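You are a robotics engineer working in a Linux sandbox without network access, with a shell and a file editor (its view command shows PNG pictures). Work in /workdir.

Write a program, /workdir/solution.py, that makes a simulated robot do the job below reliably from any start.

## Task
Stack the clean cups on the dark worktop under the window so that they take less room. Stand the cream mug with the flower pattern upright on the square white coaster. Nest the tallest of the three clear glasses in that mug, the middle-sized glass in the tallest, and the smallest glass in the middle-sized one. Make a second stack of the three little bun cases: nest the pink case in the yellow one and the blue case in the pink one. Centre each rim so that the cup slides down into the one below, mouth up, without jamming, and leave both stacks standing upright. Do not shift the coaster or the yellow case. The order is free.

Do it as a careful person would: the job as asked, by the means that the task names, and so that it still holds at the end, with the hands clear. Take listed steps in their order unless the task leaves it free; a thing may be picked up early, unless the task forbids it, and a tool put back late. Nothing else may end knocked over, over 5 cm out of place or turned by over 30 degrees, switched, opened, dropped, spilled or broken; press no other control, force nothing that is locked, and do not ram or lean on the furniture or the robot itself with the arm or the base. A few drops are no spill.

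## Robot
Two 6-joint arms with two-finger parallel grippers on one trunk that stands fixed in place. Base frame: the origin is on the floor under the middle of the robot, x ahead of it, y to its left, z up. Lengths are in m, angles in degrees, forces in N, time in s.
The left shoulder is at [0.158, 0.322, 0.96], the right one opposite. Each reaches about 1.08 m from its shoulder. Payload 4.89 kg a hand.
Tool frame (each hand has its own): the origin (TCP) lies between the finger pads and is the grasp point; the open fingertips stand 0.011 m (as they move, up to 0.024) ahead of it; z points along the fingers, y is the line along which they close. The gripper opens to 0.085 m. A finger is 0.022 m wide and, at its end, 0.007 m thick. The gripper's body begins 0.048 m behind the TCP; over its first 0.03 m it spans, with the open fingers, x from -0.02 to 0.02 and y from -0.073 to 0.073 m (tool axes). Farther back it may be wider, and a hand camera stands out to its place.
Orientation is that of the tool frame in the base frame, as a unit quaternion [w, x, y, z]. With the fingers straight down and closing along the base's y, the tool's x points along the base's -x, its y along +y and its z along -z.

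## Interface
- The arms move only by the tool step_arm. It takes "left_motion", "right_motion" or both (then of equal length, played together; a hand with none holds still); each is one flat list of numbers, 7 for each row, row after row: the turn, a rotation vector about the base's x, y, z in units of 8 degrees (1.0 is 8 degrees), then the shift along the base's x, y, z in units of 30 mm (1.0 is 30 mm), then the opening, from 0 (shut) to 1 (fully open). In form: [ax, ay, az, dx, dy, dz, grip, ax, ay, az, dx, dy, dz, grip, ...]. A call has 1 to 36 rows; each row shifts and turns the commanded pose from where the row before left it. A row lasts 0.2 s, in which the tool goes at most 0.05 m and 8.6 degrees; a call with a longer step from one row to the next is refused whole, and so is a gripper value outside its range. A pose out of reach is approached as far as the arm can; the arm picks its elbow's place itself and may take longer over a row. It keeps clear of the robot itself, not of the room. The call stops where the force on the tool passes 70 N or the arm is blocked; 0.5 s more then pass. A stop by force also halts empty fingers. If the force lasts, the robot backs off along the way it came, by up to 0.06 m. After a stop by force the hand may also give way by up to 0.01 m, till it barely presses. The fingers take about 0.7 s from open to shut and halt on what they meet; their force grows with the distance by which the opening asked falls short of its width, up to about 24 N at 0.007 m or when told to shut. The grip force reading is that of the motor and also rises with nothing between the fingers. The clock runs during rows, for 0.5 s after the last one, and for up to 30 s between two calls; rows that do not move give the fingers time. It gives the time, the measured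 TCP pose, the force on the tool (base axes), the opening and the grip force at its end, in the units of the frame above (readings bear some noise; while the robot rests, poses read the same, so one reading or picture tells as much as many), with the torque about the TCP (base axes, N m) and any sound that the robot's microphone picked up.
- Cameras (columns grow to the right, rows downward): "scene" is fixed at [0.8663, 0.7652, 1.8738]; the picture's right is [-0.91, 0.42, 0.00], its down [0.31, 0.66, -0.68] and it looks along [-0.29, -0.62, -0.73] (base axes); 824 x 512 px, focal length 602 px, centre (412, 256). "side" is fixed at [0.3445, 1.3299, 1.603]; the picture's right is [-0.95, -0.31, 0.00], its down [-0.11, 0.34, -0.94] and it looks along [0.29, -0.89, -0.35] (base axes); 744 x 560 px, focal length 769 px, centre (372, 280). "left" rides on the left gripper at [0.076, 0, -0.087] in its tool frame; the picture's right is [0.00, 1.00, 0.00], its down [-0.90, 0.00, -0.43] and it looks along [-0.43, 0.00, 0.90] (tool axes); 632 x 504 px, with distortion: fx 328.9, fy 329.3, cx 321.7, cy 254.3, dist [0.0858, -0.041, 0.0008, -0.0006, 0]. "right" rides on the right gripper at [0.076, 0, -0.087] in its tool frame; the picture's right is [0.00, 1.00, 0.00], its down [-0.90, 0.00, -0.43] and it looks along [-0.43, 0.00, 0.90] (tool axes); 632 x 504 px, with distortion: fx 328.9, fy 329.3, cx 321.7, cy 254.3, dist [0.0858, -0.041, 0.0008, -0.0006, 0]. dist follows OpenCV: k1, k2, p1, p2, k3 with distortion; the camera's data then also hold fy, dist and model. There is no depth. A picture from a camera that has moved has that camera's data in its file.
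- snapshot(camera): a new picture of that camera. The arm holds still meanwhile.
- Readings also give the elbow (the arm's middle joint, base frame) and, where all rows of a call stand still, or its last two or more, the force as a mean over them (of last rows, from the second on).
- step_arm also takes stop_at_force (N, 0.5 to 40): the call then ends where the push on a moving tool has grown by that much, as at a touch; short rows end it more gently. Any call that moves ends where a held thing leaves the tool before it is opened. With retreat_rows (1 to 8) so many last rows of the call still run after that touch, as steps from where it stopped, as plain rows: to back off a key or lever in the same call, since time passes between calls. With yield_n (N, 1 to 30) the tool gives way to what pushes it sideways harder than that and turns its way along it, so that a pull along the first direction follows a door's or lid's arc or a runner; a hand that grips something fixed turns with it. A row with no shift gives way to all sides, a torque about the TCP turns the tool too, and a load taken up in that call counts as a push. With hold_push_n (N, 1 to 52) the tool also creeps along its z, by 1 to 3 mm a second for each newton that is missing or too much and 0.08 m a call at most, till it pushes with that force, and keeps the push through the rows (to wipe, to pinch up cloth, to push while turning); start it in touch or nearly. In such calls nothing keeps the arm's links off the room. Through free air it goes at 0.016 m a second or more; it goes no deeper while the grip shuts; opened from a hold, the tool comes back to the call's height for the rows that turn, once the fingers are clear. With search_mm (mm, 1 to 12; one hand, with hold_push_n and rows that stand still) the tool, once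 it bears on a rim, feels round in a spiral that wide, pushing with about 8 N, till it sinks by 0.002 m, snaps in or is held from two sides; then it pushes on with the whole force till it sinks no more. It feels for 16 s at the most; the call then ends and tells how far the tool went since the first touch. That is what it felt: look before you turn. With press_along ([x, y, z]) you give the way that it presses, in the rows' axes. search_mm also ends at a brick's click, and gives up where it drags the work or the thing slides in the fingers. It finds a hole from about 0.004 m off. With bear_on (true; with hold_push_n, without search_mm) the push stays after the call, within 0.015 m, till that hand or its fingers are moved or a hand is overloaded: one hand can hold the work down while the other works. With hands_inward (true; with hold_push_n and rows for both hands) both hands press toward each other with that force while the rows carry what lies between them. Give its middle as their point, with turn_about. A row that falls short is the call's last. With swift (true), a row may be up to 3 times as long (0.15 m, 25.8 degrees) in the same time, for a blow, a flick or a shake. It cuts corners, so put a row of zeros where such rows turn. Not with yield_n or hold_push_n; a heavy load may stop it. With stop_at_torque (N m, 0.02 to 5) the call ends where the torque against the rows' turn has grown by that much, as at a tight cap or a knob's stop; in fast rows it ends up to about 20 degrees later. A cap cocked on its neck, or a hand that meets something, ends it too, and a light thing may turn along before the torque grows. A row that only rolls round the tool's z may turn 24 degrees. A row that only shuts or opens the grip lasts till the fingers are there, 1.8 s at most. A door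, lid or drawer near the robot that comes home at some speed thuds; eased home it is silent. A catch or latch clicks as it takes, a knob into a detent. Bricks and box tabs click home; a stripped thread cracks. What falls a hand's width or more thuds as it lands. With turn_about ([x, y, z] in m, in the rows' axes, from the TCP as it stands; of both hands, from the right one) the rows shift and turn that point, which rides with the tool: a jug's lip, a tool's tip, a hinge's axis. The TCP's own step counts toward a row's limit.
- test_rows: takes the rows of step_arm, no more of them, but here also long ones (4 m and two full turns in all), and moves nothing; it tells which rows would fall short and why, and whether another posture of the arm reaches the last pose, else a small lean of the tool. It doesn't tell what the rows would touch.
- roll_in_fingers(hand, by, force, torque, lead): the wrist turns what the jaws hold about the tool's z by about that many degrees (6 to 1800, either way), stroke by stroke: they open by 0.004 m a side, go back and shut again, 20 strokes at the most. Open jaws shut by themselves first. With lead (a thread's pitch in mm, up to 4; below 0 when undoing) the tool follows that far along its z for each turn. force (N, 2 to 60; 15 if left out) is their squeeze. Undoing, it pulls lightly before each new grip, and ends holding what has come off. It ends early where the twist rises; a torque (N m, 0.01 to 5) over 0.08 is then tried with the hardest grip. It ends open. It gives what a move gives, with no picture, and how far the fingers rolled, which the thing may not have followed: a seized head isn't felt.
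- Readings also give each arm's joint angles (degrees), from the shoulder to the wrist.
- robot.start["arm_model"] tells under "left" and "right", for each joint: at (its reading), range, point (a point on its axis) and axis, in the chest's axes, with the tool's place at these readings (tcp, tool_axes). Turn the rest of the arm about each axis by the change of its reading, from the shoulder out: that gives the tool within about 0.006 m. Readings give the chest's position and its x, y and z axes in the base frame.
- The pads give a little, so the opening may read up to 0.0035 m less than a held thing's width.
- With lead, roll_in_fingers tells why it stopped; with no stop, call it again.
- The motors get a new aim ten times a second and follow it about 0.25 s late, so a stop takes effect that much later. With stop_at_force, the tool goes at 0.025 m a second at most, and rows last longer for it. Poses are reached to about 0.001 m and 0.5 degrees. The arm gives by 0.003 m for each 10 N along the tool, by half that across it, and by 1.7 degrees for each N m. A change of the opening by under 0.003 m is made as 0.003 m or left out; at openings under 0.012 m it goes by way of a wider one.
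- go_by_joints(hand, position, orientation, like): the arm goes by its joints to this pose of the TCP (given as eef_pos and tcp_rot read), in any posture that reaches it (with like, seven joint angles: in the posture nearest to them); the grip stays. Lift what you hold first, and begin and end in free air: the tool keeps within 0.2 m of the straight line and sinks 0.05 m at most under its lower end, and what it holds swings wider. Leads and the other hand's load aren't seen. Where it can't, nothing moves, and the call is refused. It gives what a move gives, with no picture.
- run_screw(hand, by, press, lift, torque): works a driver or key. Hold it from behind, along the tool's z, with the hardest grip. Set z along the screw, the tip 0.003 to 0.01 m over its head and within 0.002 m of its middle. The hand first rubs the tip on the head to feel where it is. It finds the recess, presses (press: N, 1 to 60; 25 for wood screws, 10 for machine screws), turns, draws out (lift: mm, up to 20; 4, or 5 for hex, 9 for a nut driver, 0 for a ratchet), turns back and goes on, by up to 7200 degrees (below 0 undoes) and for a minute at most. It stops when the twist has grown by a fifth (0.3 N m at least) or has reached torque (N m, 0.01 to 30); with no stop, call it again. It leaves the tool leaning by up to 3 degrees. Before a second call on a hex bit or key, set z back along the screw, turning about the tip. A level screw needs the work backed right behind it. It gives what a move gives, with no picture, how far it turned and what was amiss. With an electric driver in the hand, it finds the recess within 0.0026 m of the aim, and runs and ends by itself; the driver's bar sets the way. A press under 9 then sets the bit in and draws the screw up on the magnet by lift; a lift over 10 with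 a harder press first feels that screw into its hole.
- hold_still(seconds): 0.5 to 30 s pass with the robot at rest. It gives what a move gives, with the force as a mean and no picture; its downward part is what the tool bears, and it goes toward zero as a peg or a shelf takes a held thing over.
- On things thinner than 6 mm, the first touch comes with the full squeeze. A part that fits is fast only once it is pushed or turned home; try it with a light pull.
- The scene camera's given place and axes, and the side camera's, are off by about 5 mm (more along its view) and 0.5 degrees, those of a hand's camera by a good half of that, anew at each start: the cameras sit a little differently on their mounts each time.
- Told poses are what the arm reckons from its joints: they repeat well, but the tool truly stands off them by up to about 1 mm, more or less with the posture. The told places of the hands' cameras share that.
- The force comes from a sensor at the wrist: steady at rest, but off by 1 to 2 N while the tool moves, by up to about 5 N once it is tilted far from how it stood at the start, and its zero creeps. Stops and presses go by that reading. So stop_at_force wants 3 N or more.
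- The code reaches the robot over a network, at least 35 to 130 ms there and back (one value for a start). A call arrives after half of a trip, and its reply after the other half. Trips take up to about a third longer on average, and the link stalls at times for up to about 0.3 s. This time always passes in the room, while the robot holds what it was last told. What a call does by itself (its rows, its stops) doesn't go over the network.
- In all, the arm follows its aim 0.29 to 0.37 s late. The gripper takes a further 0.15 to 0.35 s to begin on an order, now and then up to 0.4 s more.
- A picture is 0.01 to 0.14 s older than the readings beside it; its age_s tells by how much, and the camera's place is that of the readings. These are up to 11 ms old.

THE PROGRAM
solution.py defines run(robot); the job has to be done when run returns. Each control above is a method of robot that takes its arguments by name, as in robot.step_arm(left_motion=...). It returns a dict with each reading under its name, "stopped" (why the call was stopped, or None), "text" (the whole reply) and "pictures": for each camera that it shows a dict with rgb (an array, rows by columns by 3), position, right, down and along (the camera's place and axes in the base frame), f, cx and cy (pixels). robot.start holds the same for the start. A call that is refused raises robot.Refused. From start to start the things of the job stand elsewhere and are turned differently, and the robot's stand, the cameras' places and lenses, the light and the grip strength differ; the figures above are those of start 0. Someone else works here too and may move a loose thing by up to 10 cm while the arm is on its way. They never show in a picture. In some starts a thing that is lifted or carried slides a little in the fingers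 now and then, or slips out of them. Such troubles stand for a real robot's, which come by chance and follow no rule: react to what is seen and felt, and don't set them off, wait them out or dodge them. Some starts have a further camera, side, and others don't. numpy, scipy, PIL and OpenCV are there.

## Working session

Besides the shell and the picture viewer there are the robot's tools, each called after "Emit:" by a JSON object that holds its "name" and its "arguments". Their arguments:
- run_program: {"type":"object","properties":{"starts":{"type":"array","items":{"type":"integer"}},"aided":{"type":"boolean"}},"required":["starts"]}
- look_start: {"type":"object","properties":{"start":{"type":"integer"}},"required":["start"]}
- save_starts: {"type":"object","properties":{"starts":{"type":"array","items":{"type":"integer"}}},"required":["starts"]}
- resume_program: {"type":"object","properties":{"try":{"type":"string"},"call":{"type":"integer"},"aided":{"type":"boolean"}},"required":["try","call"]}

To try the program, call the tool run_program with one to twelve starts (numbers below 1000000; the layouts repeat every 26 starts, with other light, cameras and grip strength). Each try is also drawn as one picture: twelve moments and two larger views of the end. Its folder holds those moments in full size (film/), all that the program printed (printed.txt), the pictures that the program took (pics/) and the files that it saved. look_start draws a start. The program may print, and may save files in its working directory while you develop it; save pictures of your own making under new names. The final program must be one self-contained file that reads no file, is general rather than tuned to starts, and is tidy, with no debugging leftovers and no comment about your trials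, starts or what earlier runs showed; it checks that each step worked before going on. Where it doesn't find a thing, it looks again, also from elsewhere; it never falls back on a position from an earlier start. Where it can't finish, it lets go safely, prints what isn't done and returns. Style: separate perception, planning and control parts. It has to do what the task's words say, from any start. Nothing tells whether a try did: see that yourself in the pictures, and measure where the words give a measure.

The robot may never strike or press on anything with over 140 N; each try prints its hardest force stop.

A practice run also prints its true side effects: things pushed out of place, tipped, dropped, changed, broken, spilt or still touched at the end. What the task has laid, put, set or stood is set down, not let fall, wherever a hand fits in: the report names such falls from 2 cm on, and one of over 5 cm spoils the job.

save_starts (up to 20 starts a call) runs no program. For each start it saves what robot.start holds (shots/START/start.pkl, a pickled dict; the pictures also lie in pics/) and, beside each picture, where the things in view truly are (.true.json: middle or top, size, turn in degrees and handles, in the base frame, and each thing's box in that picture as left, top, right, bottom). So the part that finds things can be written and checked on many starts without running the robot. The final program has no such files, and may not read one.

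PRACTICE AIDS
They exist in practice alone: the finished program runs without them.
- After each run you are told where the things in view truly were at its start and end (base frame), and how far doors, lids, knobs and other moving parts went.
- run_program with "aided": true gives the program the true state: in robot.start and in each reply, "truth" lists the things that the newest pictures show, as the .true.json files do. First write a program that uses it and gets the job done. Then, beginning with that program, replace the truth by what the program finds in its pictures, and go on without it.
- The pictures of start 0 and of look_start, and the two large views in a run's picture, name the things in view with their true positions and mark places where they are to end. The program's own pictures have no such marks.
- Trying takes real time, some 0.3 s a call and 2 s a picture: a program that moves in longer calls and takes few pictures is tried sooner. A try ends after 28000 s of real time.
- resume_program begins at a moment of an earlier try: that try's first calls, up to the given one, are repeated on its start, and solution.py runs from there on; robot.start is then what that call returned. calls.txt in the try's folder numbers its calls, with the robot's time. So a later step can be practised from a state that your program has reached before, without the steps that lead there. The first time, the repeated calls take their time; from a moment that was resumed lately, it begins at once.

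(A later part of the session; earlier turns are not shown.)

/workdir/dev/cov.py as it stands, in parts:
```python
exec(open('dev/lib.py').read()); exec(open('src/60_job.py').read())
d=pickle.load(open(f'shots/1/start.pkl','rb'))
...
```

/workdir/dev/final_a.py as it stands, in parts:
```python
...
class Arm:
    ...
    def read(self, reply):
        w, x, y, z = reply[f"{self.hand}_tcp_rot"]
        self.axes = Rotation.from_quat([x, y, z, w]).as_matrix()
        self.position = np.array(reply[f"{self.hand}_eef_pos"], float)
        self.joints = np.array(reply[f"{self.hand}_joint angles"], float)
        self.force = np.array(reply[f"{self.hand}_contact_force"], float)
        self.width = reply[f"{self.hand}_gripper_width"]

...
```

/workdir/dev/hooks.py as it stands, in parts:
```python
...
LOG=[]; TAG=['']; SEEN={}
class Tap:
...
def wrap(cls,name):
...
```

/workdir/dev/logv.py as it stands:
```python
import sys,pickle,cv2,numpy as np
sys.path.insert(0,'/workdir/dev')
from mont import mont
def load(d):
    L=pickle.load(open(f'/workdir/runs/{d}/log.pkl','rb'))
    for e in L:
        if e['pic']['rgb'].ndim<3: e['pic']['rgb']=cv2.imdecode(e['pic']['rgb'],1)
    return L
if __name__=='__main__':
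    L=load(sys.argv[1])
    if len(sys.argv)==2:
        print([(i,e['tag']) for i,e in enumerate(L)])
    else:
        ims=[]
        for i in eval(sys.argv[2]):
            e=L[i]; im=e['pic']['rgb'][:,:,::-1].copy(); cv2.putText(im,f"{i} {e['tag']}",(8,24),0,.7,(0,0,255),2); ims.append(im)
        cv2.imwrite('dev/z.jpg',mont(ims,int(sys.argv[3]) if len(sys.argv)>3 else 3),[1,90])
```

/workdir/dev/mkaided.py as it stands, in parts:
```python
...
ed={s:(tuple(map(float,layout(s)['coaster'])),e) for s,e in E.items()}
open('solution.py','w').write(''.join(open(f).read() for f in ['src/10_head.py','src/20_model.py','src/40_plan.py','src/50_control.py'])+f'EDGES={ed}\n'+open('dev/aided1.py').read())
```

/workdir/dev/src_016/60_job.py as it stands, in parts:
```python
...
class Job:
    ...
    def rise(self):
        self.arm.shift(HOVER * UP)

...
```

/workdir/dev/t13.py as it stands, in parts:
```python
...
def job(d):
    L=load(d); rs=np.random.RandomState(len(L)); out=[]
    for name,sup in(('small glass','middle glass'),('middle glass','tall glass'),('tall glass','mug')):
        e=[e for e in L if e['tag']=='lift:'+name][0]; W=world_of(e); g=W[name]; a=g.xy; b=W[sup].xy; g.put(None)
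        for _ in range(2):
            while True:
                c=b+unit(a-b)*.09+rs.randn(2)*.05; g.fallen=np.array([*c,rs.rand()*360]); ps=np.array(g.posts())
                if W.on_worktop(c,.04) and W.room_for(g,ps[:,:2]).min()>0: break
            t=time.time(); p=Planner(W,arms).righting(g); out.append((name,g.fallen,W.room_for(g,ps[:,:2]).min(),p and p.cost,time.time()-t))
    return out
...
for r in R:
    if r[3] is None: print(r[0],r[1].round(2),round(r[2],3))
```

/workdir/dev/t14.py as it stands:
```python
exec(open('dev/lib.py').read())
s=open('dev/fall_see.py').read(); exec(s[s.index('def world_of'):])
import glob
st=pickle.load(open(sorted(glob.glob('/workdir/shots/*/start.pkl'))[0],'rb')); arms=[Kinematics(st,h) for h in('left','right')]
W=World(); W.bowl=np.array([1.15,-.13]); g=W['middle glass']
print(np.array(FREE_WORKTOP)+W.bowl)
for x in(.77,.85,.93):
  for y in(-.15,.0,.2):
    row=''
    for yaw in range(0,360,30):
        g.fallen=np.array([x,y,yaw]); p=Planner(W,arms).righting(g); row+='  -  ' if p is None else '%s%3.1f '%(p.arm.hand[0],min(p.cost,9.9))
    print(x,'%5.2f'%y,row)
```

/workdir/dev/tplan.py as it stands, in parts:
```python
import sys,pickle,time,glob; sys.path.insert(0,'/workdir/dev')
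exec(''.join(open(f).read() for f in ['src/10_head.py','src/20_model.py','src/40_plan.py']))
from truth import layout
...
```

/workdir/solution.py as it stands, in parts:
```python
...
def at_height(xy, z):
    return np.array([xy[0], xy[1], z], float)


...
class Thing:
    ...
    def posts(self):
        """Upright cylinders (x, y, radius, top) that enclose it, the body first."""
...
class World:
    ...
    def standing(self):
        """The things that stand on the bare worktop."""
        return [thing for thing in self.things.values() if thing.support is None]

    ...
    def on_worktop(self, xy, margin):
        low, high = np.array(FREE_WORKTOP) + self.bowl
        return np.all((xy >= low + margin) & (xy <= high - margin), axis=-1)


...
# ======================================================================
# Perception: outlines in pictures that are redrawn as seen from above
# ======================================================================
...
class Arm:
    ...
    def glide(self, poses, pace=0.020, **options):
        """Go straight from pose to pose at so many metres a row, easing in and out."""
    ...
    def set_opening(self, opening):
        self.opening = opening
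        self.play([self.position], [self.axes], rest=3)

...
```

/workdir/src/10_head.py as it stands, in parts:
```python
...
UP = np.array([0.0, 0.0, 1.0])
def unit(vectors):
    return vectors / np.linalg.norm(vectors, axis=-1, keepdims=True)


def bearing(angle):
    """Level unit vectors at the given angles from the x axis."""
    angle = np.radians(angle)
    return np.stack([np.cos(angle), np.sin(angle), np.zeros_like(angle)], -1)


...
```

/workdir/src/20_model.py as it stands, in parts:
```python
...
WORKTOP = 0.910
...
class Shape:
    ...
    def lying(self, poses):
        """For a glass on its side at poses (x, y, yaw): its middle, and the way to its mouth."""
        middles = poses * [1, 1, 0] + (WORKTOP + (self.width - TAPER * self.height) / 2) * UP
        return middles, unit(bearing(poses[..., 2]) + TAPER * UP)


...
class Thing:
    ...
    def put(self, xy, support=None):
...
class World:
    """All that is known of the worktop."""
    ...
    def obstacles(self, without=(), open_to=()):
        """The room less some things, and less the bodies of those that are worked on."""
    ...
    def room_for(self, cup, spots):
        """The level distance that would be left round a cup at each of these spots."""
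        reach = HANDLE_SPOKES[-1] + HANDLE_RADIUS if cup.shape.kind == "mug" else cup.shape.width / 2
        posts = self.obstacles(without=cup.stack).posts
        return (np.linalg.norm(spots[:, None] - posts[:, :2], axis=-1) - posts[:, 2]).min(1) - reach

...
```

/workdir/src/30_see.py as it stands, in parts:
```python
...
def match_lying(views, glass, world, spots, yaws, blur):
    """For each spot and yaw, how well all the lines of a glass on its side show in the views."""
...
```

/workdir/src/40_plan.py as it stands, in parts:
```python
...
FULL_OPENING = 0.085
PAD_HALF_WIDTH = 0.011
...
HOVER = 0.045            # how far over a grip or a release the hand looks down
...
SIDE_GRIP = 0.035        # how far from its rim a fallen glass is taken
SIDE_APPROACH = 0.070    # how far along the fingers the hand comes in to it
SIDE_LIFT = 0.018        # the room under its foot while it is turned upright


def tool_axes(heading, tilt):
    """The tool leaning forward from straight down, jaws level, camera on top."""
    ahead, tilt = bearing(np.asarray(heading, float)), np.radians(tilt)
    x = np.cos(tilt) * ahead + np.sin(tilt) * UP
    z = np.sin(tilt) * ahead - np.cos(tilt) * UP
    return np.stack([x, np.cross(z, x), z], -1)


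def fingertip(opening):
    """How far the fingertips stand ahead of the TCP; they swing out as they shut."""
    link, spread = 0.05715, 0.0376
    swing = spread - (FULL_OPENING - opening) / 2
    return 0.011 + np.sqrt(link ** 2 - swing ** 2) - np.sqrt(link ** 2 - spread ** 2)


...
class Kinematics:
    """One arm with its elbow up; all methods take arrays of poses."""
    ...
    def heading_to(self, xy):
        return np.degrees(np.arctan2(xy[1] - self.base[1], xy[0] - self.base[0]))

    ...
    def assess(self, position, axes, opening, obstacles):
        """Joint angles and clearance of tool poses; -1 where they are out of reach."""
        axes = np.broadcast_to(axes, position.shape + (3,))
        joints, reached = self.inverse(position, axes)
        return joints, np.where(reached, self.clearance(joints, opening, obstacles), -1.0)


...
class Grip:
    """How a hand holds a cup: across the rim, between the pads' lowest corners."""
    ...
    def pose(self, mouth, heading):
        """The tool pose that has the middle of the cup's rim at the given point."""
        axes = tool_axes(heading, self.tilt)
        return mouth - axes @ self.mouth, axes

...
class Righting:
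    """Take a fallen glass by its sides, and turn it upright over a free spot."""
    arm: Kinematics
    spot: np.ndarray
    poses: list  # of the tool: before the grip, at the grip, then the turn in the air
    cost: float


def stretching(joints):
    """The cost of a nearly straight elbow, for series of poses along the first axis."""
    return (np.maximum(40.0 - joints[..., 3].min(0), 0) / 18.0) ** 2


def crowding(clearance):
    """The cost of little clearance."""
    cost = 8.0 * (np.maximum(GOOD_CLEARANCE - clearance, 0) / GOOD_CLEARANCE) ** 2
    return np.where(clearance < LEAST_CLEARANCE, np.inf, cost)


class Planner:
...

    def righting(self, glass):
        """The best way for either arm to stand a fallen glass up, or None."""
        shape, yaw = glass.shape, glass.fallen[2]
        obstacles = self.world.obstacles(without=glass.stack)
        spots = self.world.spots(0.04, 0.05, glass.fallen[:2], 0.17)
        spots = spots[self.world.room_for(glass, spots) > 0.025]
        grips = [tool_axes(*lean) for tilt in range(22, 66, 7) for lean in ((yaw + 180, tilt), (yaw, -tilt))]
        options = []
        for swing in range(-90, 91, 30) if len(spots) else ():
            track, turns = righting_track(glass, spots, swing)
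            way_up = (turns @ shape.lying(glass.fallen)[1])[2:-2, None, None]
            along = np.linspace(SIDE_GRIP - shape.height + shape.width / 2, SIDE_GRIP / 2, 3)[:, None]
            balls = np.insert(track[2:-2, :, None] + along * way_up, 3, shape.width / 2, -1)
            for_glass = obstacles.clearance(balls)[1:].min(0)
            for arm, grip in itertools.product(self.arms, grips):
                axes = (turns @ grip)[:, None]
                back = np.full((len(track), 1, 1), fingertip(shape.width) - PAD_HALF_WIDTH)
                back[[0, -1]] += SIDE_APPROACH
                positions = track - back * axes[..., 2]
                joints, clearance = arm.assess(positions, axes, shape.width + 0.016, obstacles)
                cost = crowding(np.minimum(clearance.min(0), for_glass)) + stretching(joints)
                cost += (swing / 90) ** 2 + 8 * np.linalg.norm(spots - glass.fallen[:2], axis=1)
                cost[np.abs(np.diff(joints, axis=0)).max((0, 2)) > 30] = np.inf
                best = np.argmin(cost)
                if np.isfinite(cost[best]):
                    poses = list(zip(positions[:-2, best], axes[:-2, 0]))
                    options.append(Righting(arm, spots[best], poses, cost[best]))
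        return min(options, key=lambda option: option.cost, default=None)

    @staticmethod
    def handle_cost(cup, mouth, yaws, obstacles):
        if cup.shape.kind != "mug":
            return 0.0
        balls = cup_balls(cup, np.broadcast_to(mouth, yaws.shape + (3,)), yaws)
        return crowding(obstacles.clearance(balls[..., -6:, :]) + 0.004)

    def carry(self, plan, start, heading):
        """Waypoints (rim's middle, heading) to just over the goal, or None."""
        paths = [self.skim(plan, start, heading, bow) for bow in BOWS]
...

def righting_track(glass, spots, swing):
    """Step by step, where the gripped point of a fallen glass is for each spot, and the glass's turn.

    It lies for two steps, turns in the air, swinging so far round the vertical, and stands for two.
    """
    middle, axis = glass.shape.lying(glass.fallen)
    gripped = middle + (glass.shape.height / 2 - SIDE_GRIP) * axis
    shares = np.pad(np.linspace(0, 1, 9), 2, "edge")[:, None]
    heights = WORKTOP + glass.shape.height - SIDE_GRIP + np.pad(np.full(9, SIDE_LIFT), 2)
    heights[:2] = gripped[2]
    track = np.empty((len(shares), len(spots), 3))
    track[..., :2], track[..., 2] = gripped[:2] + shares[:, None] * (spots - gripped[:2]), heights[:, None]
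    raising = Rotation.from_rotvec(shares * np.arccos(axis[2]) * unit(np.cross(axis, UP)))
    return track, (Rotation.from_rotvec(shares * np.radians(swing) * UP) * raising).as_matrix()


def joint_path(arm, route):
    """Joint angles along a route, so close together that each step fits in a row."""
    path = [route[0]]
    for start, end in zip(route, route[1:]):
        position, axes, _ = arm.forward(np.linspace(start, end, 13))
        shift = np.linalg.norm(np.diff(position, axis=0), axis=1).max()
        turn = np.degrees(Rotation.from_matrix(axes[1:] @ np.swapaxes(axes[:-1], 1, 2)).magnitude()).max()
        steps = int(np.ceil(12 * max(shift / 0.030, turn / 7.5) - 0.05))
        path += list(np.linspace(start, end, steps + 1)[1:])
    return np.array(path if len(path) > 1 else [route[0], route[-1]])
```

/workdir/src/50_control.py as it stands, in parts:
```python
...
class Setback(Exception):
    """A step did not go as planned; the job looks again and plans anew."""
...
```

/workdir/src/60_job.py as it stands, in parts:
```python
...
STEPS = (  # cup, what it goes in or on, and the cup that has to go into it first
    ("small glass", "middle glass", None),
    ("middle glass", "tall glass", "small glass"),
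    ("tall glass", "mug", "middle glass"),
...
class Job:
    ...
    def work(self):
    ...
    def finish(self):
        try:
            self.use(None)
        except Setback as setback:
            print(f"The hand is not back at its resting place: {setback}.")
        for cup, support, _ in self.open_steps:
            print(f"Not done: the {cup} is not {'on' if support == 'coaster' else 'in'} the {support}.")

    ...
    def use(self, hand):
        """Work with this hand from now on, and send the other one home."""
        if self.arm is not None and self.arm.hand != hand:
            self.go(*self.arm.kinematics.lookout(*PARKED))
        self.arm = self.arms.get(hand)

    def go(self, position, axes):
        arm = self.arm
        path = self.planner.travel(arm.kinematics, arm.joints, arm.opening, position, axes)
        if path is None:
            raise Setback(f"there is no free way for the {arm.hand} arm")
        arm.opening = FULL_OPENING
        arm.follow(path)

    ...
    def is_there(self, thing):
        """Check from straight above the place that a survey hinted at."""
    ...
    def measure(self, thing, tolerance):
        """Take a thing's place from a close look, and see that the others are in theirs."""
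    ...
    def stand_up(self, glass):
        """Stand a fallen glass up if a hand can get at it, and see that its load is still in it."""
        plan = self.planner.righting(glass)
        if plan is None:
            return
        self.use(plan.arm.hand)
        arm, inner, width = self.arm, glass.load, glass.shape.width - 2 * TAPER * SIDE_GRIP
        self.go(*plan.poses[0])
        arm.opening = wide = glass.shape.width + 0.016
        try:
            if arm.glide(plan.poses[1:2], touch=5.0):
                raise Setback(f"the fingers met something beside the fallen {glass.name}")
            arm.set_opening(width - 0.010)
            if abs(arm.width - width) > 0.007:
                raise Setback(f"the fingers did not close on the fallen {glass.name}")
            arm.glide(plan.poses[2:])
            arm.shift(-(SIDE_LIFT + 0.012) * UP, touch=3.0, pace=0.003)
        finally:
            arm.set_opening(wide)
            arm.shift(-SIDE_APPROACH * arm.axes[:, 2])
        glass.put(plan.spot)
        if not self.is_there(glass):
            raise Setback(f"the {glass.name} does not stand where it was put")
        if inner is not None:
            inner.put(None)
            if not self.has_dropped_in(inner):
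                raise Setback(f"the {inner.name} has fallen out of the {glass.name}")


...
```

```bash
cd /workdir; cat > dev/t15.py <<'EOF'
exec(open('dev/lib.py').read())
import glob
st=pickle.load(open(sorted(glob.glob('/workdir/shots/*/start.pkl'))[0],'rb')); arms=[Kinematics(st,h) for h in('left','right')]
W=World(); W.bowl=np.array([1.15,-.13]); g=W['middle glass']; g.fallen=np.array([.85,0,0.]); ob=W.obstacles(without=[g])
for arm in arms[:1]:
  for lean in((180,22),(180,36),(0,-15),(0,-22),(0,-29),(0,-36)):
    track,turns=righting_track(g,np.array([[.85,0]]),0); axes=(turns@tool_axes(*lean))[:,None]
    back=np.full((len(track),1,1),.01); back[[0,-1]]+=.07; pos=track-back*axes[...,2]
    j,c=arm.assess(pos,axes,.07,ob); print(lean,(c[:,0]*1e3).round()[[0,1,2,6,10,11,12]],j[0,0].round(),j[1,0].round(),j[-2,0].round())
EOF
python dev/t15.py
```

```text
(180, 22) [-1000. -1000. -1000.    52.    12.    -6.    58.] [17. 71. -0.  0. 50. 84. 16.] [17. 74. -0.  0. 53. 84. 16.] [ 26.  52.  -0.  76. 190. 113.  12.]
(180, 36) [-1000. -1000. -1000.    54.    45.    27.    77.] [16. 73. -0.  0. 38. 81. 13.] [17. 76. -0.  0. 41. 80. 14.] [ 25.  48.  -0.  73. 168. 109.  16.]
(0, -15) [-1000. -1000. -1000.    52.    34.    16.    55.] [  18.   70.   -0.    0.   56.   86. -163.] [  18.   74.   -0.    0.   60.   85. -163.] [  26.   55.   -0.   76.  200.  115. -171.]
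(0, -22) [-1000. -1000. -1000.    52.    49.    31.    62.] [  17.   71.   -0.    0.   50.   84. -164.] [  17.   74.   -0.    0.   53.   84. -164.] [  26.   52.   -0.   76.  190.  113. -168.]
(0, -29) [-1000. -1000. -1000.    53.    50.    32.    70.] [  16.   72.   -0.    0.   44.   82. -166.] [  17.   75.   -0.    0.   47.   82. -165.] [  25.   49.   -0.   76.  179.  111. -166.]
(0, -36) [-1000. -1000. -1000.    54.    50.    32.    77.] [  16.   73.   -0.    0.   38.   81. -167.] [  17.   76.   -0.    0.   41.   80. -166.] [  25.   48.   -0.   73.  168.  109. -164.]
```

```bash
cd /workdir; python - <<'EOF'
def sub(f,a,b,n=1):
    s=open(f).read(); assert s.count(a)==n,(f,a,s.count(a)); open(f,'w').write(s.replace(a,b))
M,S,P,C,J=['src/'+x for x in('20_model.py','30_see.py','40_plan.py','50_control.py','60_job.py')]
s=open(P).read()
a=s.index('    def righting(self, glass):'); b=s.index('    @staticmethod\n    def handle_cost(')
s=s[:a]+'''    def righting(self, glass):
        """The best way to stand a fallen glass up or, failing that, to lay it handier; or None."""
        spots = self.world.spots(0.04, 0.05, glass.fallen[:2], 0.20)
        for upright, least_room in ((True, 0.025), (False, 0.050)):
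            free = spots[self.world.room_for(glass, spots) > least_room]
            options = [option for swing in range(-120, 121, 30) if len(free)
                       for option in self.side_moves(glass, free, swing, upright)]
            if options:
                return min(options, key=lambda option: option.cost)
        return None

    def side_moves(self, glass, spots, swing, upright):
        """For each arm and grip on a fallen glass's sides, the move to the best of the spots."""
        shape, yaw = glass.shape, glass.fallen[2]
        obstacles = self.world.obstacles(without=glass.stack)
        track, turns = side_track(glass, spots, swing, upright)
        to_mouth = (turns @ shape.lying(glass.fallen)[1])[3:-2, None, None]
        along = np.linspace(SIDE_GRIP - shape.height + shape.width / 2, SIDE_GRIP / 2, 3)[:, None]
        for_glass = obstacles.clearance(np.insert(track[3:-2, :, None] + along * to_mouth, 3, shape.width / 2, -1))
        effort = (swing / 90) ** 2 + 8 * np.linalg.norm(spots - glass.fallen[:2], axis=1)
        if not upright:  # it is easiest to stand up from near by, with its mouth to the robot
            effort += 8 * bearing(yaw + swing)[0] + 20 * spots[:, 0] - 30 * self.world.room_for(glass, spots)
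        back = np.full((len(track), 1, 1), fingertip(shape.width) - PAD_HALF_WIDTH)
        back[[0, -1]] += SIDE_APPROACH
        for arm, tilt, flip in itertools.product(self.arms, range(20 if upright else -36, 61, 8), (0, 1)):
            axes = (turns @ tool_axes(yaw + 180 * flip, tilt if flip else -tilt))[:, None]
            positions = track - back * axes[..., 2]
            joints, clearance = arm.assess(positions, axes, shape.width + SIDE_PLAY, obstacles)
            cost = effort + crowding(np.minimum(clearance.min(0), for_glass.min(0))) + stretching(joints)
            cost[np.abs(np.diff(joints, axis=0)).max((0, 2)) > 35] = np.inf
            best = np.argmin(cost)
            if np.isfinite(cost[best]):
                poses = list(zip(positions[:-2, best], axes[:-2, 0]))
                yield Righting(arm, spots[best], upright, poses, cost[best])

'''+s[b:]
a=s.index('def righting_track('); b=s.index('def joint_path(')
s=s[:a]+'''def side_track(glass, spots, swing, upright):
    """Step by step, where the gripped point of a fallen glass is for each spot, and the glass's turn.

    It rests for two steps, turns in the air, swinging so far round the vertical, and rests for two.
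    """
    middle, axis = glass.shape.lying(glass.fallen)
    start = middle + (glass.shape.height / 2 - SIDE_GRIP) * axis
    level = WORKTOP + glass.shape.height - SIDE_GRIP if upright else start[2]
    shares = np.pad(np.linspace(0, 1, 9), 2, "edge")[:, None]
    track = start + shares[:, None] * (np.insert(spots, 2, level, 1) - start)
    track[2:-2, :, 2] = level + SIDE_LIFT
    raising = Rotation.from_rotvec(upright * shares * np.arccos(axis[2]) * unit(np.cross(axis, UP)))
    return track, (Rotation.from_rotvec(shares * np.radians(swing) * UP) * raising).as_matrix()


'''+s[b:]
open(P,'w').write(s)
sub(P,'''    """Take a fallen glass by its sides, and turn it upright over a free spot."""
    arm: Kinematics
    spot: np.ndarray
''','''    """Take a fallen glass by its sides, and turn it upright or just round, over a free spot."""
    arm: Kinematics
    spot: np.ndarray
    upright: bool
''')
sub(P,"""SIDE_LIFT = 0.018        # the room under its foot while it is turned upright
""","""SIDE_PLAY = 0.016        # how much wider than its rim the fingers stand then
SIDE_LIFT = 0.018        # the room under it while it is turned
""")
sub(J,"wide = glass.shape.width + 0.016","wide = glass.shape.width + SIDE_PLAY")
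sub(J,"""        glass.put(plan.spot)
        if not self.is_there(glass):
""","""        glass.put(plan.spot if plan.upright else None)
        if not self.is_there(glass):
""")
sub(J,"""raise Setback(f"the {glass.name} does not stand where it was put")""","""raise Setback(f"the {glass.name} does not stand upright yet")""")
EOF
sed -i "s/p and p.cost,time.time()-t))/p and p.upright,time.time()-t))/; s/,'cost',np.percentile.*$/,'upright',sum(r[3] is True for r in R))/; s/    if r\[3\] is None: print(r\[0\],r\[1\].round(2),round(r\[2\],3))/    if r[3] is None: print(r[0][:2],round(r[2],3),end='; ')/" dev/t13.py; python dev/t13.py; echo; sed -i "s/'%s%3.1f '%(p.arm.hand\[0\],min(p.cost,9.9))/' U   ' if p.upright else '%s%3d '%(p.arm.hand[0],(yaw+np.degrees(Rotation.from_matrix(p.poses[-1][1]@p.poses[0][1].T).as_rotvec()[2]))%360+.5)/; s/for y in(-.15,.0,.2)/for y in(-.15,.1)/; s/(.77,.85,.93)/(.77,.87,.97)/" dev/t14.py; python dev/t14.py
```

```text
52 72 t 2.7067224979400635 upright 28
ta 0.006; sm 0.003; mi 0.005; sm 0.015; mi 0.018; mi 0.045; sm 0.009; sm 0.018; mi 0.017; ta 0.015; ta 0.005; sm 0.002; ta 0.012; ta 0.007; ta 0.017; sm 0.026; sm 0.019; sm 0.014; ta 0.002; mi 0.007; 
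[[ 0.725 -0.61 ]
 [ 1.29   0.4  ]]
0.77 -0.15 r240 r150  U    U    U    U    U    U    U    U    U    U   
0.77  0.10 l240  U    U    U    U    U    U    U    U    U   l180 l210 
0.87 -0.15 r240 r150 r180 r180  U    U    U    U    U    U   r210 r210 
0.87  0.10 l240 l150 l180  U    U    U    U    U    U    U   l180 l210 
0.97 -0.15 r120 r150 r120   -    -   U    U    U    U     -    -  r270 
0.97  0.10 l240 l 90   -    -   U    U    U    U   r240   -  l240 l210 
```

```bash
cd /workdir; cmp solution.py dev/final_a.py && echo "solution.py = tested final_a"; wc -l src/*.py; awk 'length>110{print FILENAME":"FNR": "length}' src/*.py; sed -n '/def take_stock/,/def next_transfer/p;/def stand_up/,/^def run/p' src/60_job.py; cat runs/017_start64/calls.txt | sed -n 57,62p
```

```text
solution.py = tested final_a
   39 src/10_head.py
  202 src/20_model.py
  416 src/30_see.py
  479 src/40_plan.py
   97 src/50_control.py
  437 src/60_job.py
 1670 total
src/40_plan.py:332: 115
    def take_stock(self):
        """Find all things anew, go close to those in doubt, and stand fallen glasses up."""
        for cup in self.bound:
            if cup.xy is None:
                self.has_dropped_in(cup)
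        views, unsure = self.survey(thorough=self.setbacks > 1)
        for thing in unsure:
            if thing.name != "coaster" and not (self.has_dropped_in(thing) or self.is_there(thing)):
                thing.put(None)
        for glass in self.world.standing[::-1]:
            if glass.shape.kind == "glass" and glass.xy is None and self.has_fallen(glass, views):
                self.stand_up(glass)

    def next_transfer(self):
    def stand_up(self, glass):
        """Stand a fallen glass up if a hand can get at it, and see that its load is still in it."""
        plan = self.planner.righting(glass)
        if plan is None:
            return
        self.use(plan.arm.hand)
        arm, inner, width = self.arm, glass.load, glass.shape.width - 2 * TAPER * SIDE_GRIP
        self.go(*plan.poses[0])
        arm.opening = wide = glass.shape.width + SIDE_PLAY
        try:
            if arm.glide(plan.poses[1:2], touch=5.0):
                raise Setback(f"the fingers met something beside the fallen {glass.name}")
            arm.set_opening(width - 0.010)
            if abs(arm.width - width) > 0.007:
                raise Setback(f"the fingers did not close on the fallen {glass.name}")
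            arm.glide(plan.poses[2:])
            arm.shift(-(SIDE_LIFT + 0.012) * UP, touch=3.0, pace=0.003)
        finally:
            arm.set_opening(wide)
            arm.shift(-SIDE_APPROACH * arm.axes[:, 2])
        glass.put(plan.spot if plan.upright else None)
        if not self.is_there(glass):
            raise Setback(f"the {glass.name} does not stand upright yet")
        if inner is not None:
            inner.put(None)
            if not self.has_dropped_in(inner):
                raise Setback(f"the {inner.name} has fallen out of the {glass.name}")


def run(robot):
57 96.4 s snapshot
58 99.8 s step_arm
59 99.9 s snapshot
60 102.4 s step_arm
61 102.5 s snapshot
62 104.9 s step_arm
```

```bash
cd /workdir; python - <<'EOF'
def sub(f,a,b,n=1):
    s=open(f).read(); assert s.count(a)==n,(f,a,s.count(a)); open(f,'w').write(s.replace(a,b))
P,J='src/40_plan.py','src/60_job.py'
sub(J,"self.world.standing[::-1]","self.world.standing")
sub(P,"""        for_glass = obstacles.clearance(np.insert(track[3:-2, :, None] + along * to_mouth, 3, shape.width / 2, -1))
""","""        balls = np.insert(track[3:-2, :, None] + along * to_mouth, 3, shape.width / 2, -1)
        for_glass = obstacles.clearance(balls).min(0)
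""")
sub(P,"for_glass.min(0))) + stretching","for_glass)) + stretching")
EOF
cat > dev/topple.py <<'EOF'

# ---- development only: lay a glass on its side, to practise standing it up
import zlib
def topple(job,cup,rs):
    W=job.world; ob=W.obstacles(without=cup.stack); posts=ob.posts; H=cup.shape.height
    for d in rs.permutation(np.arange(0,360,10.)):
        u=bearing(d); land=cup.xy+np.outer([.03,.06,.02+H],u[:2])
        room=(np.linalg.norm(land[:,None]-posts[:,:2],axis=-1)-posts[:,2]).min()-cup.shape.width/2
        if room<.003 or not W.on_worktop(land,.06).all(): continue
        for arm in job.arms.values():
          k=arm.kinematics
          for tilt in(45,30,15,55):
            for sw in(-20,20,-45,45):
                g=Grip(cup.shape,tilt,.014 if cup.load is None or cup.name=='tall glass' else .007); h=k.heading_to(cup.xy)+sw
                p,ax=g.pose(cup.mouth,h); piv=at_height(cup.xy+u[:2]*(cup.shape.width/2-TAPER*H),WORKTOP)
                P=[(p+HOVER*UP,ax),(p,ax),(p+.004*UP,ax)]
                for a in(12,24,36,46):
                    R=Rotation.from_rotvec(np.radians(a)*np.cross(UP,u)); P.append((piv+R.apply(p-piv)+.004*UP,R.as_matrix()@ax))
                P.append((P[-1][0]-.06*P[-1][1][:,2],P[-1][1]))
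                j,c=k.assess(np.array([x[0] for x in P]),np.array([x[1] for x in P]),FULL_OPENING,ob)
                if c.min()>.005 and j[:,3].min()>20 and np.abs(np.diff(j,axis=0)).max()<35:
                    job.use(arm.hand); job.go(*P[0]); job.measure(cup,.012); arm.glide(P[1:2]); arm.set_opening(g.squeeze)
                    arm.glide(P[2:-1]); arm.opening=FULL_OPENING
                    try: arm.glide(P[-2:]+[(P[-1][0]+.04*UP,P[-1][1])],pace=.012)
                    except Setback: arm.rise()
                    print(f'  [{arm.robot.n}/{len(LOG)}] laid',cup.name,'toward',d); return True
    return False
_tr=Job.transfer
STATE={}
def tr(job,plan):
    if 'rs' not in STATE:
        STATE['rs']=rs=np.random.RandomState(zlib.crc32(job.arms['left'].robot.start['pictures']['scene']['rgb'].tobytes())%2**31)
        STATE['who']=['small glass','middle glass','tall glass'][rs.randint(3)]
    if plan.cup.name==STATE['who'] and not STATE.get('done'):
        STATE['done']=1
        if topple(job,plan.cup,STATE['rs']):
            job.bound[plan.cup]=plan.support; plan.cup.put(None)
            raise Setback('laid down for practice')
        STATE['done']=0; STATE['who']={'small glass':'middle glass','middle glass':'tall glass'}.get(STATE['who'])
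    return _tr(job,plan)
Job.transfer=tr
EOF
cat > dev/fallhooks.py <<'EOF'

for n in('has_fallen','stand_up'): wrap(Job,n)
_lf=locate_fallen
def locate_fallen(view,views,glass,world,xy):
    p=_lf(view,views,glass,world,xy); sp,ys=world.spots(.0015,0.,xy,.014),np.arange(0.,360.,3.)
    c,f=(match_lying(v,glass,world,sp,ys,1.) for v in([view],views)); b=.4*c+.6*f; same=np.cos(np.radians(ys-ys[b.max(0).argmax()]))>0
    t=[o['centre'] for o in LOG[-1]['truth'] if o['name']=={'tall glass':'tumbler','middle glass':'juice glass','small glass':'sherry glass'}[glass.name] and 'centre' in o]
    print(f'  [/{len(LOG)-1}] fallen?',xy.round(3) if p is None else p.round(3),'%.2f/%.2f c%.2f f%.2f'%(b[:,same].max(),b[:,~same].max(),c.max(),f.max()),t[:1])
    return p
_ri=Planner.righting
def ri(s,g):
    p=_ri(s,g); print('  righting',p and (p.arm.hand,p.upright,p.spot.round(2).tolist(),round(float(p.cost),1))); return p
Planner.righting=ri
EOF
sh dev/build.sh dev; cat dev/fallhooks.py >> solution.py; cat >> solution.py <<'EOF'
def run(robot):
    global JOB
    JOB=Job(Tap(robot)); W=JOB.world; W.bowl=np.array([1.2,-.13])
    for a in JOB.arms.values(): a.set_opening(FULL_OPENING)
    JOB.arm=JOB.arms['left']; JOB.arm.rise(); W.bowl=None
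    W['small glass'].put((0,0),W['middle glass']); W['middle glass'].put(None); JOB.bound={W['small glass']:W['middle glass']}
    try: JOB.work(); JOB.finish()
    finally: pickle.dump(LOG,open('log.pkl','wb'))
EOF
python -c "import solution"
```

```text
1737 solution.py
```

Emit:
{"name": "resume_program", "arguments": {"try": "017_start64", "call": 65, "aided": true}}

```text
start 64: the program ran to its end; ended at 3679 s after 1125 calls; force stops 2, the hardest at 468 N; side effects: juice glass tipped; sherry glass tipped; bun case was pushed out of place; pressed on worktop left with the arm or base; picture: runs/020_start64/film.png
truly, at the start (base frame, m): flowered mug middle [0.874, 0.322, 0.959], turned 14.0 degrees; coaster middle [0.97, 0.01, 0.912], turned -180.0 degrees; tumbler middle [0.776, -0.007, 0.96], turned -74.0 degrees; sill mug top [0.856, 0.317, 0.916], turned 14.0 degrees; juice glass middle [0.865, -0.038, 0.95], turned 101.0 degrees; tumbler top [0.776, -0.007, 0.919], turned -74.0 degrees; sherry glass middle [0.79, -0.184, 0.945], turned -149.0 degrees; juice glass top [0.865, -0.038, 0.919], turned 101.0 degrees; bun case middle [0.973, -0.24, 0.926], turned -154.0 degrees; bun case top [0.858, -0.34, 0.914], turned 89.0 degrees; bun case middle [0.97, -0.14, 0.926], turned -180.0 degrees; bun case top [0.973, -0.24, 0.914], turned -154.0 degrees
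truly, at the end (base frame, m): flowered mug middle [0.874, 0.322, 0.959], turned 14.0 degrees; coaster middle [0.97, 0.01, 0.912], turned -180.0 degrees; tumbler middle [0.895, 0.123, 0.96], turned -152.0 degrees; sill mug top [0.856, 0.317, 0.916], turned 14.0 degrees; juice glass middle [0.783, -0.546, 0.935], turned -25.0 degrees; tumbler top [0.895, 0.123, 0.919], turned -152.0 degrees; sherry glass middle [0.78, -0.552, 0.935], turned -6.0 degrees; juice glass top [0.794, -0.517, 0.933], turned -25.0 degrees; bun case middle [0.982, -0.24, 0.926], turned -150.0 degrees; bun case top [0.846, -0.367, 0.914], turned 47.0 degrees; bun case middle [0.975, -0.14, 0.926], turned -174.0 degrees; bun case top [0.982, -0.24, 0.914], turned -150.0 degrees; microwave start button middle [0.824, -0.482, 1.341], slid to -0.0 (shut 0.0, open 0.002); microwave stop button middle [0.868, -0.482, 1.341], slid to -0.0 (shut 0.0, open 0.002); microwave time dial middle [0.846, -0.473, 1.437], turned to 0.0 degrees (shut 0.0, open 330.0); bun case middle [0.846, -0.367, 0.926], turned 47.0 degrees
truly, parts that move: washing machine soap drawer slides from 0 (shut) to 200 (open) mm: 0 at the start, 0 to 0 on the way, 0 at the end; washing machine program dial turns from 0 (shut) to 315 (open) degrees: -0 at the start, -0 to -0 on the way, -0 at the end; microwave start button slides from 0 (shut) to 2 (open) mm: -0 at the start, -0 to -0 on the way, -0 at the end; microwave stop button slides from 0 (shut) to 2 (open) mm: -0 at the start, -0 to -0 on the way, -0 at the end; microwave time dial turns from 0 (shut) to 330 (open) degrees: 0 at the start, 0 to 0 on the way, 0 at the end; washing machine power button slides from 0 (shut) to 2 (open) mm: -0 at the start, -0 to -0 on the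 way, -0 at the end; washing machine start button slides from 0 (shut) to 2 (open) mm: -0 at the start, -0 to -0 on the way, -0 at the end; toaster lever slides from 0 (shut) to 74 (open) mm: -0 at the start, -0 to -0 on the way, -0 at the end
 middle glass does not stand upright yet.
  weak 6 ['middle glass 0.20']
  weak 12 ['middle glass none']
  [/302] fallen? [  0.784  -0.547 246.   ] 0.25/0.18 c0.27 f0.27 [[0.783, -0.546, 0.935]]
  righting ('right', False, [0.78, -0.55], 9.2)
  [892/302] stand_up: Trying again: there is no free way for the right arm.
  weak 6 ['middle glass 0.19']
  weak 12 ['middle glass 0.19']
  [/315] fallen? [  0.786  -0.547 249.   ] 0.26/0.17 c0.29 f0.27 [[0.783, -0.546, 0.935]]
  righting ('right', False, [0.78, -0.55], 9.6)
  [924/315] stand_up: Trying again: there is no free way for the right arm.
  weak 6 ['middle glass 0.20']
  weak 12 ['middle glass 0.19']
  [/329] fallen? [  0.783  -0.547 243.   ] 0.25/0.19 c0.28 f0.29 [[0.783, -0.546, 0.935]]
  righting ('right', False, [0.78, -0.55], 8.8)
  [958/329] stand_up: Trying again: there is no free way for the right arm.
  weak 6 ['middle glass 0.20']
  weak 12 ['middle glass 0.19']
  [/343] fallen? [  0.783  -0.545 246.   ] 0.25/0.17 c0.27 f0.28 [[0.783, -0.546, 0.935]]
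  righting ('right', False, [0.78, -0.55], 9.2)
  [992/343] stand_up: Trying again: there is no free way for the right arm.
  weak 6 ['middle glass 0.21']
  weak 12 ['middle glass 0.20']
  [/357] fallen? [  0.783  -0.545 246.   ] 0.26/0.17 c0.28 f0.28 [[0.783, -0.546, 0.935]]
  righting ('right', False, [0.78, -0.55], 9.2)
  [1026/357] stand_up: Trying again: there is no free way for the right arm.
  weak 6 ['middle glass 0.23']
  weak 12 ['middle glass 0.18']
  [/370] fallen? [  0.783  -0.545 246.   ] 0.26/0.17 c0.25 f0.29 [[0.783, -0.546, 0.935]]
  righting ('right', False, [0.78, -0.55], 9.2)
  [1058/370] stand_up: Trying again: there is no free way for the right arm.
  weak 6 ['middle glass 0.19']
  weak 12 ['middle glass none']
  [/383] fallen? [  0.783  -0.547 243.   ] 0.26/0.18 c0.30 f0.29 [[0.783, -0.546, 0.935]]
  righting ('right', False, [0.78, -0.55], 8.8)
  [1090/383] stand_up: Trying again: there is no free way for the right arm.
  weak 6 ['middle glass 0.21']
  weak 12 ['middle glass 0.18']
  [/397] fallen? [  0.786  -0.548 249.   ] 0.26/0.17 c0.30 f0.29 [[0.783, -0.546, 0.935]]
  righting ('right', False, [0.78, -0.55], 9.6)
  [1124/397] stand_up: Trying again: there is no free way for the right arm.
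Not done: the middle glass is not in the tall glass.
Not done: the tall glass is not in the mug.
Not done: the pink case is not in the yellow case.
Not done: the blue case is not in the pink case.
Not done: the mug is not on the coaster.
```

```bash
cd /workdir; cp solution.py dev/sol_020.py; cp dev/final_a.py solution.py; head -48 runs/020_start64/printed.txt | cut -c1-230; grep -n "stopped\|force\|blocked" runs/020_start64/printed.txt | cut -c1-200 | head
```

```text
  [1] TILT  juice glass [0.829, -0.089, 0.935] 87
  [1] TILT  sherry glass [0.827, -0.093, 0.935] 87
  weak 6 ['middle glass 0.20']
  weak 12 ['middle glass 0.19']
  [/13] fallen? [ 8.28e-01 -8.80e-02  2.49e+02] 0.22/0.18 c0.30 f0.18 [[0.829, -0.089, 0.935]]
  righting ('right', True, [0.82, -0.23], 2.2)
  [51] TILT is_there: juice glass [0.851, -0.211, 0.953] 45
  [51] TILT is_there: sherry glass [0.854, -0.209, 0.956] 45
  [51/13] is_there: Trying again: stopped in row 2 (right hand): the force on the tool passed its limit at 255 N (the readings are from after the stop).
  [52/13] survey: Trying again: stopped in row 1 (right hand): the force on the tool passed its limit at 468 N (the readings are from after the stop).
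  weak 6 ['yellow case 0.18', 'pink case 0.18', 'middle glass 0.18']
  weak 12 ['middle glass 0.21']
  [/27] fallen? [  1.057  -0.556 129.   ] 0.15/0.11 c0.17 f0.23 [[0.916, -0.384, 0.935]]
  righting ('right', False, [0.98, -0.47], 11.5)
  [92/27] stand_up: Trying again: the fingers did not close on the fallen middle glass.
  weak 6 ['middle glass 0.19']
  weak 12 ['middle glass 0.17']
  [/41] fallen? [  0.919  -0.382 339.   ] 0.25/0.15 c0.30 f0.23 [[0.916, -0.384, 0.935]]
  righting ('right', False, [0.94, -0.55], 18.7)
  [135/41] stand_up: Trying again: the middle glass does not stand upright yet.
  weak 6 ['middle glass 0.20']
  weak 12 ['middle glass 0.21']
  [/55] fallen? [  0.937  -0.545 282.   ] 0.29/0.17 c0.35 f0.25 [[0.937, -0.545, 0.935]]
  righting ('right', False, [0.78, -0.55], 11.5)
  [176/55] stand_up: Trying again: the middle glass does not stand upright yet.
  weak 6 ['middle glass 0.20']
  weak 12 ['middle glass 0.19']
  [/69] fallen? [  0.781  -0.545 252.   ] 0.27/0.17 c0.30 f0.26 [[0.781, -0.546, 0.935]]
  righting ('right', False, [0.78, -0.55], 10.0)
  [219/69] stand_up: Trying again: the middle glass does not stand upright yet.
  weak 6 ['middle glass 0.19']
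  weak 12 ['middle glass 0.18']
  [/83] fallen? [  0.781  -0.547 249.   ] 0.27/0.19 c0.31 f0.26 [[0.781, -0.548, 0.935]]
  righting ('right', False, [0.78, -0.55], 9.6)
  [261/83] stand_up: Trying again: the middle glass does not stand upright yet.
  weak 6 ['middle glass 0.20']
  weak 12 ['middle glass 0.18']
  [/97] fallen? [  0.784  -0.55  249.   ] 0.28/0.19 c0.34 f0.26 [[0.783, -0.548, 0.935]]
  righting ('right', False, [0.78, -0.55], 9.6)
  [295/97] stand_up: Trying again: there is no free way for the right arm.
  weak 6 ['middle glass 0.20']
  weak 12 ['middle glass 0.20']
  [/111] fallen? [  0.784  -0.55  249.   ] 0.26/0.19 c0.31 f0.26 [[0.783, -0.548, 0.935]]
  righting ('right', False, [0.78, -0.55], 9.6)
  [329/111] stand_up: Trying again: there is no free way for the right arm.
  weak 6 ['middle glass 0.19']
  weak 12 ['middle glass 0.20']
  [/125] fallen? [  0.786  -0.551 252.   ] 0.26/0.18 c0.32 f0.25 [[0.783, -0.548, 0.935]]
9:  [51/13] is_there: Trying again: stopped in row 2 (right hand): the force on the tool passed its limit at 255 N (the readings are from after the stop).
10:  [52/13] survey: Trying again: stopped in row 1 (right hand): the force on the tool passed its limit at 468 N (the readings are from after the stop).
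```

View /workdir/runs/020_start64/film.png

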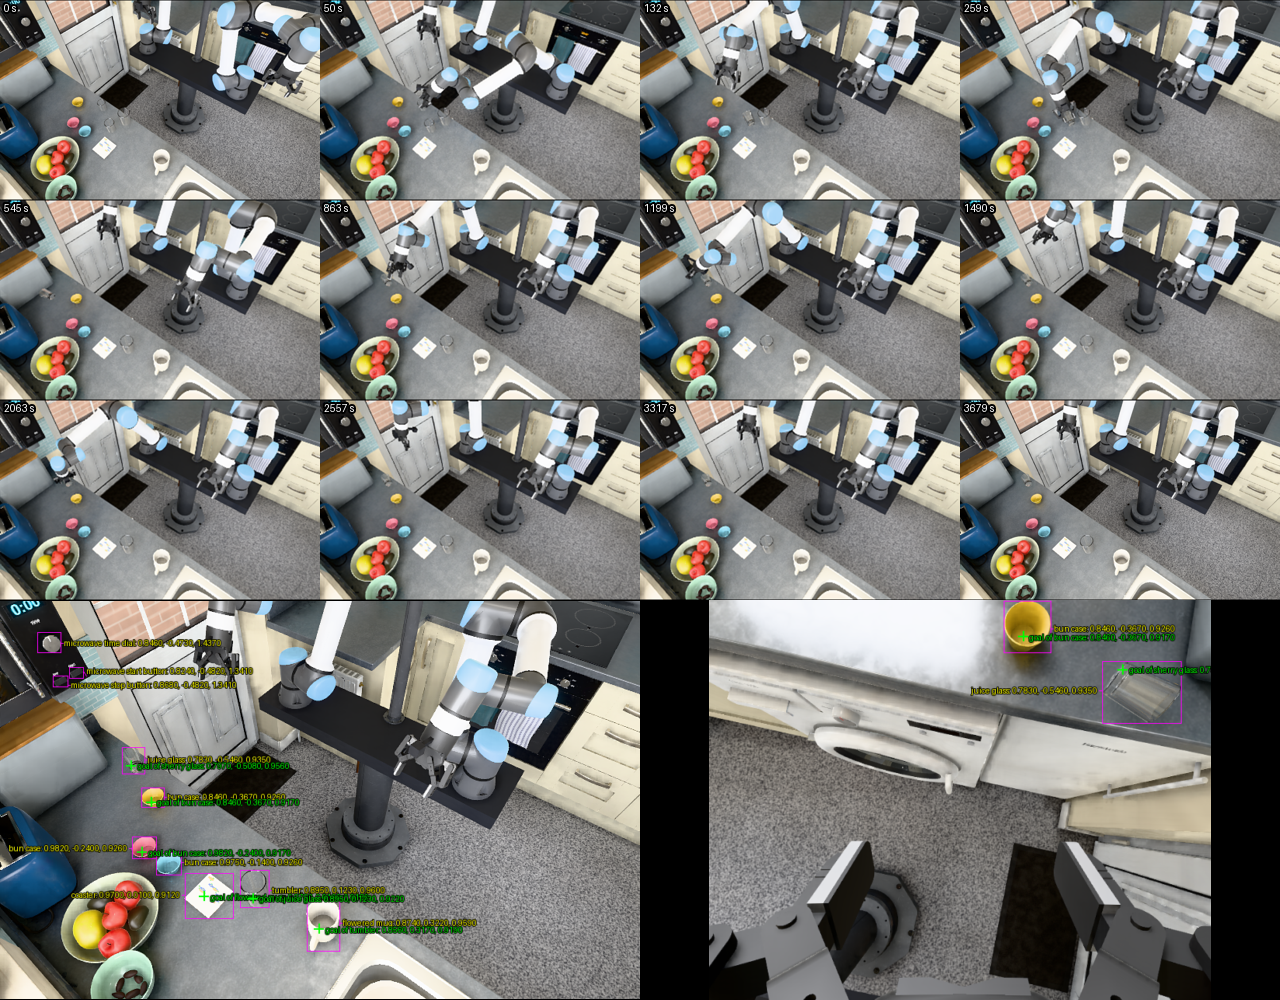

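```bash
cd /workdir; cmp solution.py dev/final_a.py && echo same; wc -l solution.py; ls runs | tail -30; ls runs/020_start64; sed -n 40,60p runs/020_start64/calls.txt | cut -c1-400
```

```text
same
1477 solution.py
017_start61
017_start62
017_start63
017_start64
017_start65
018_start66
018_start67
018_start68
018_start69
018_start70
018_start71
018_start72
018_start73
018_start74
018_start75
018_start76
018_start77
019_start0
019_start10
019_start12
019_start14
019_start16
019_start18
019_start2
019_start20
019_start22
019_start4
019_start6
019_start8
020_start64
calls.txt
film
film.png
log.pkl
pics
printed.txt
solution.py
40 78.6 s step_arm
41 78.7 s snapshot
42 80.5 s step_arm
43 80.6 s snapshot
44 82.7 s step_arm
45 82.8 s snapshot
46 84.5 s step_arm
47 84.8 s snapshot
48 86.8 s step_arm
49 86.9 s snapshot
50 88.4 s step_arm
51 88.5 s snapshot
52 90.5 s step_arm
53 90.5 s snapshot
54 92.7 s step_arm
55 94.4 s step_arm
56 96.3 s step_arm
57 96.4 s snapshot
58 99.8 s step_arm
59 99.9 s snapshot
60 102.4 s step_arm
```

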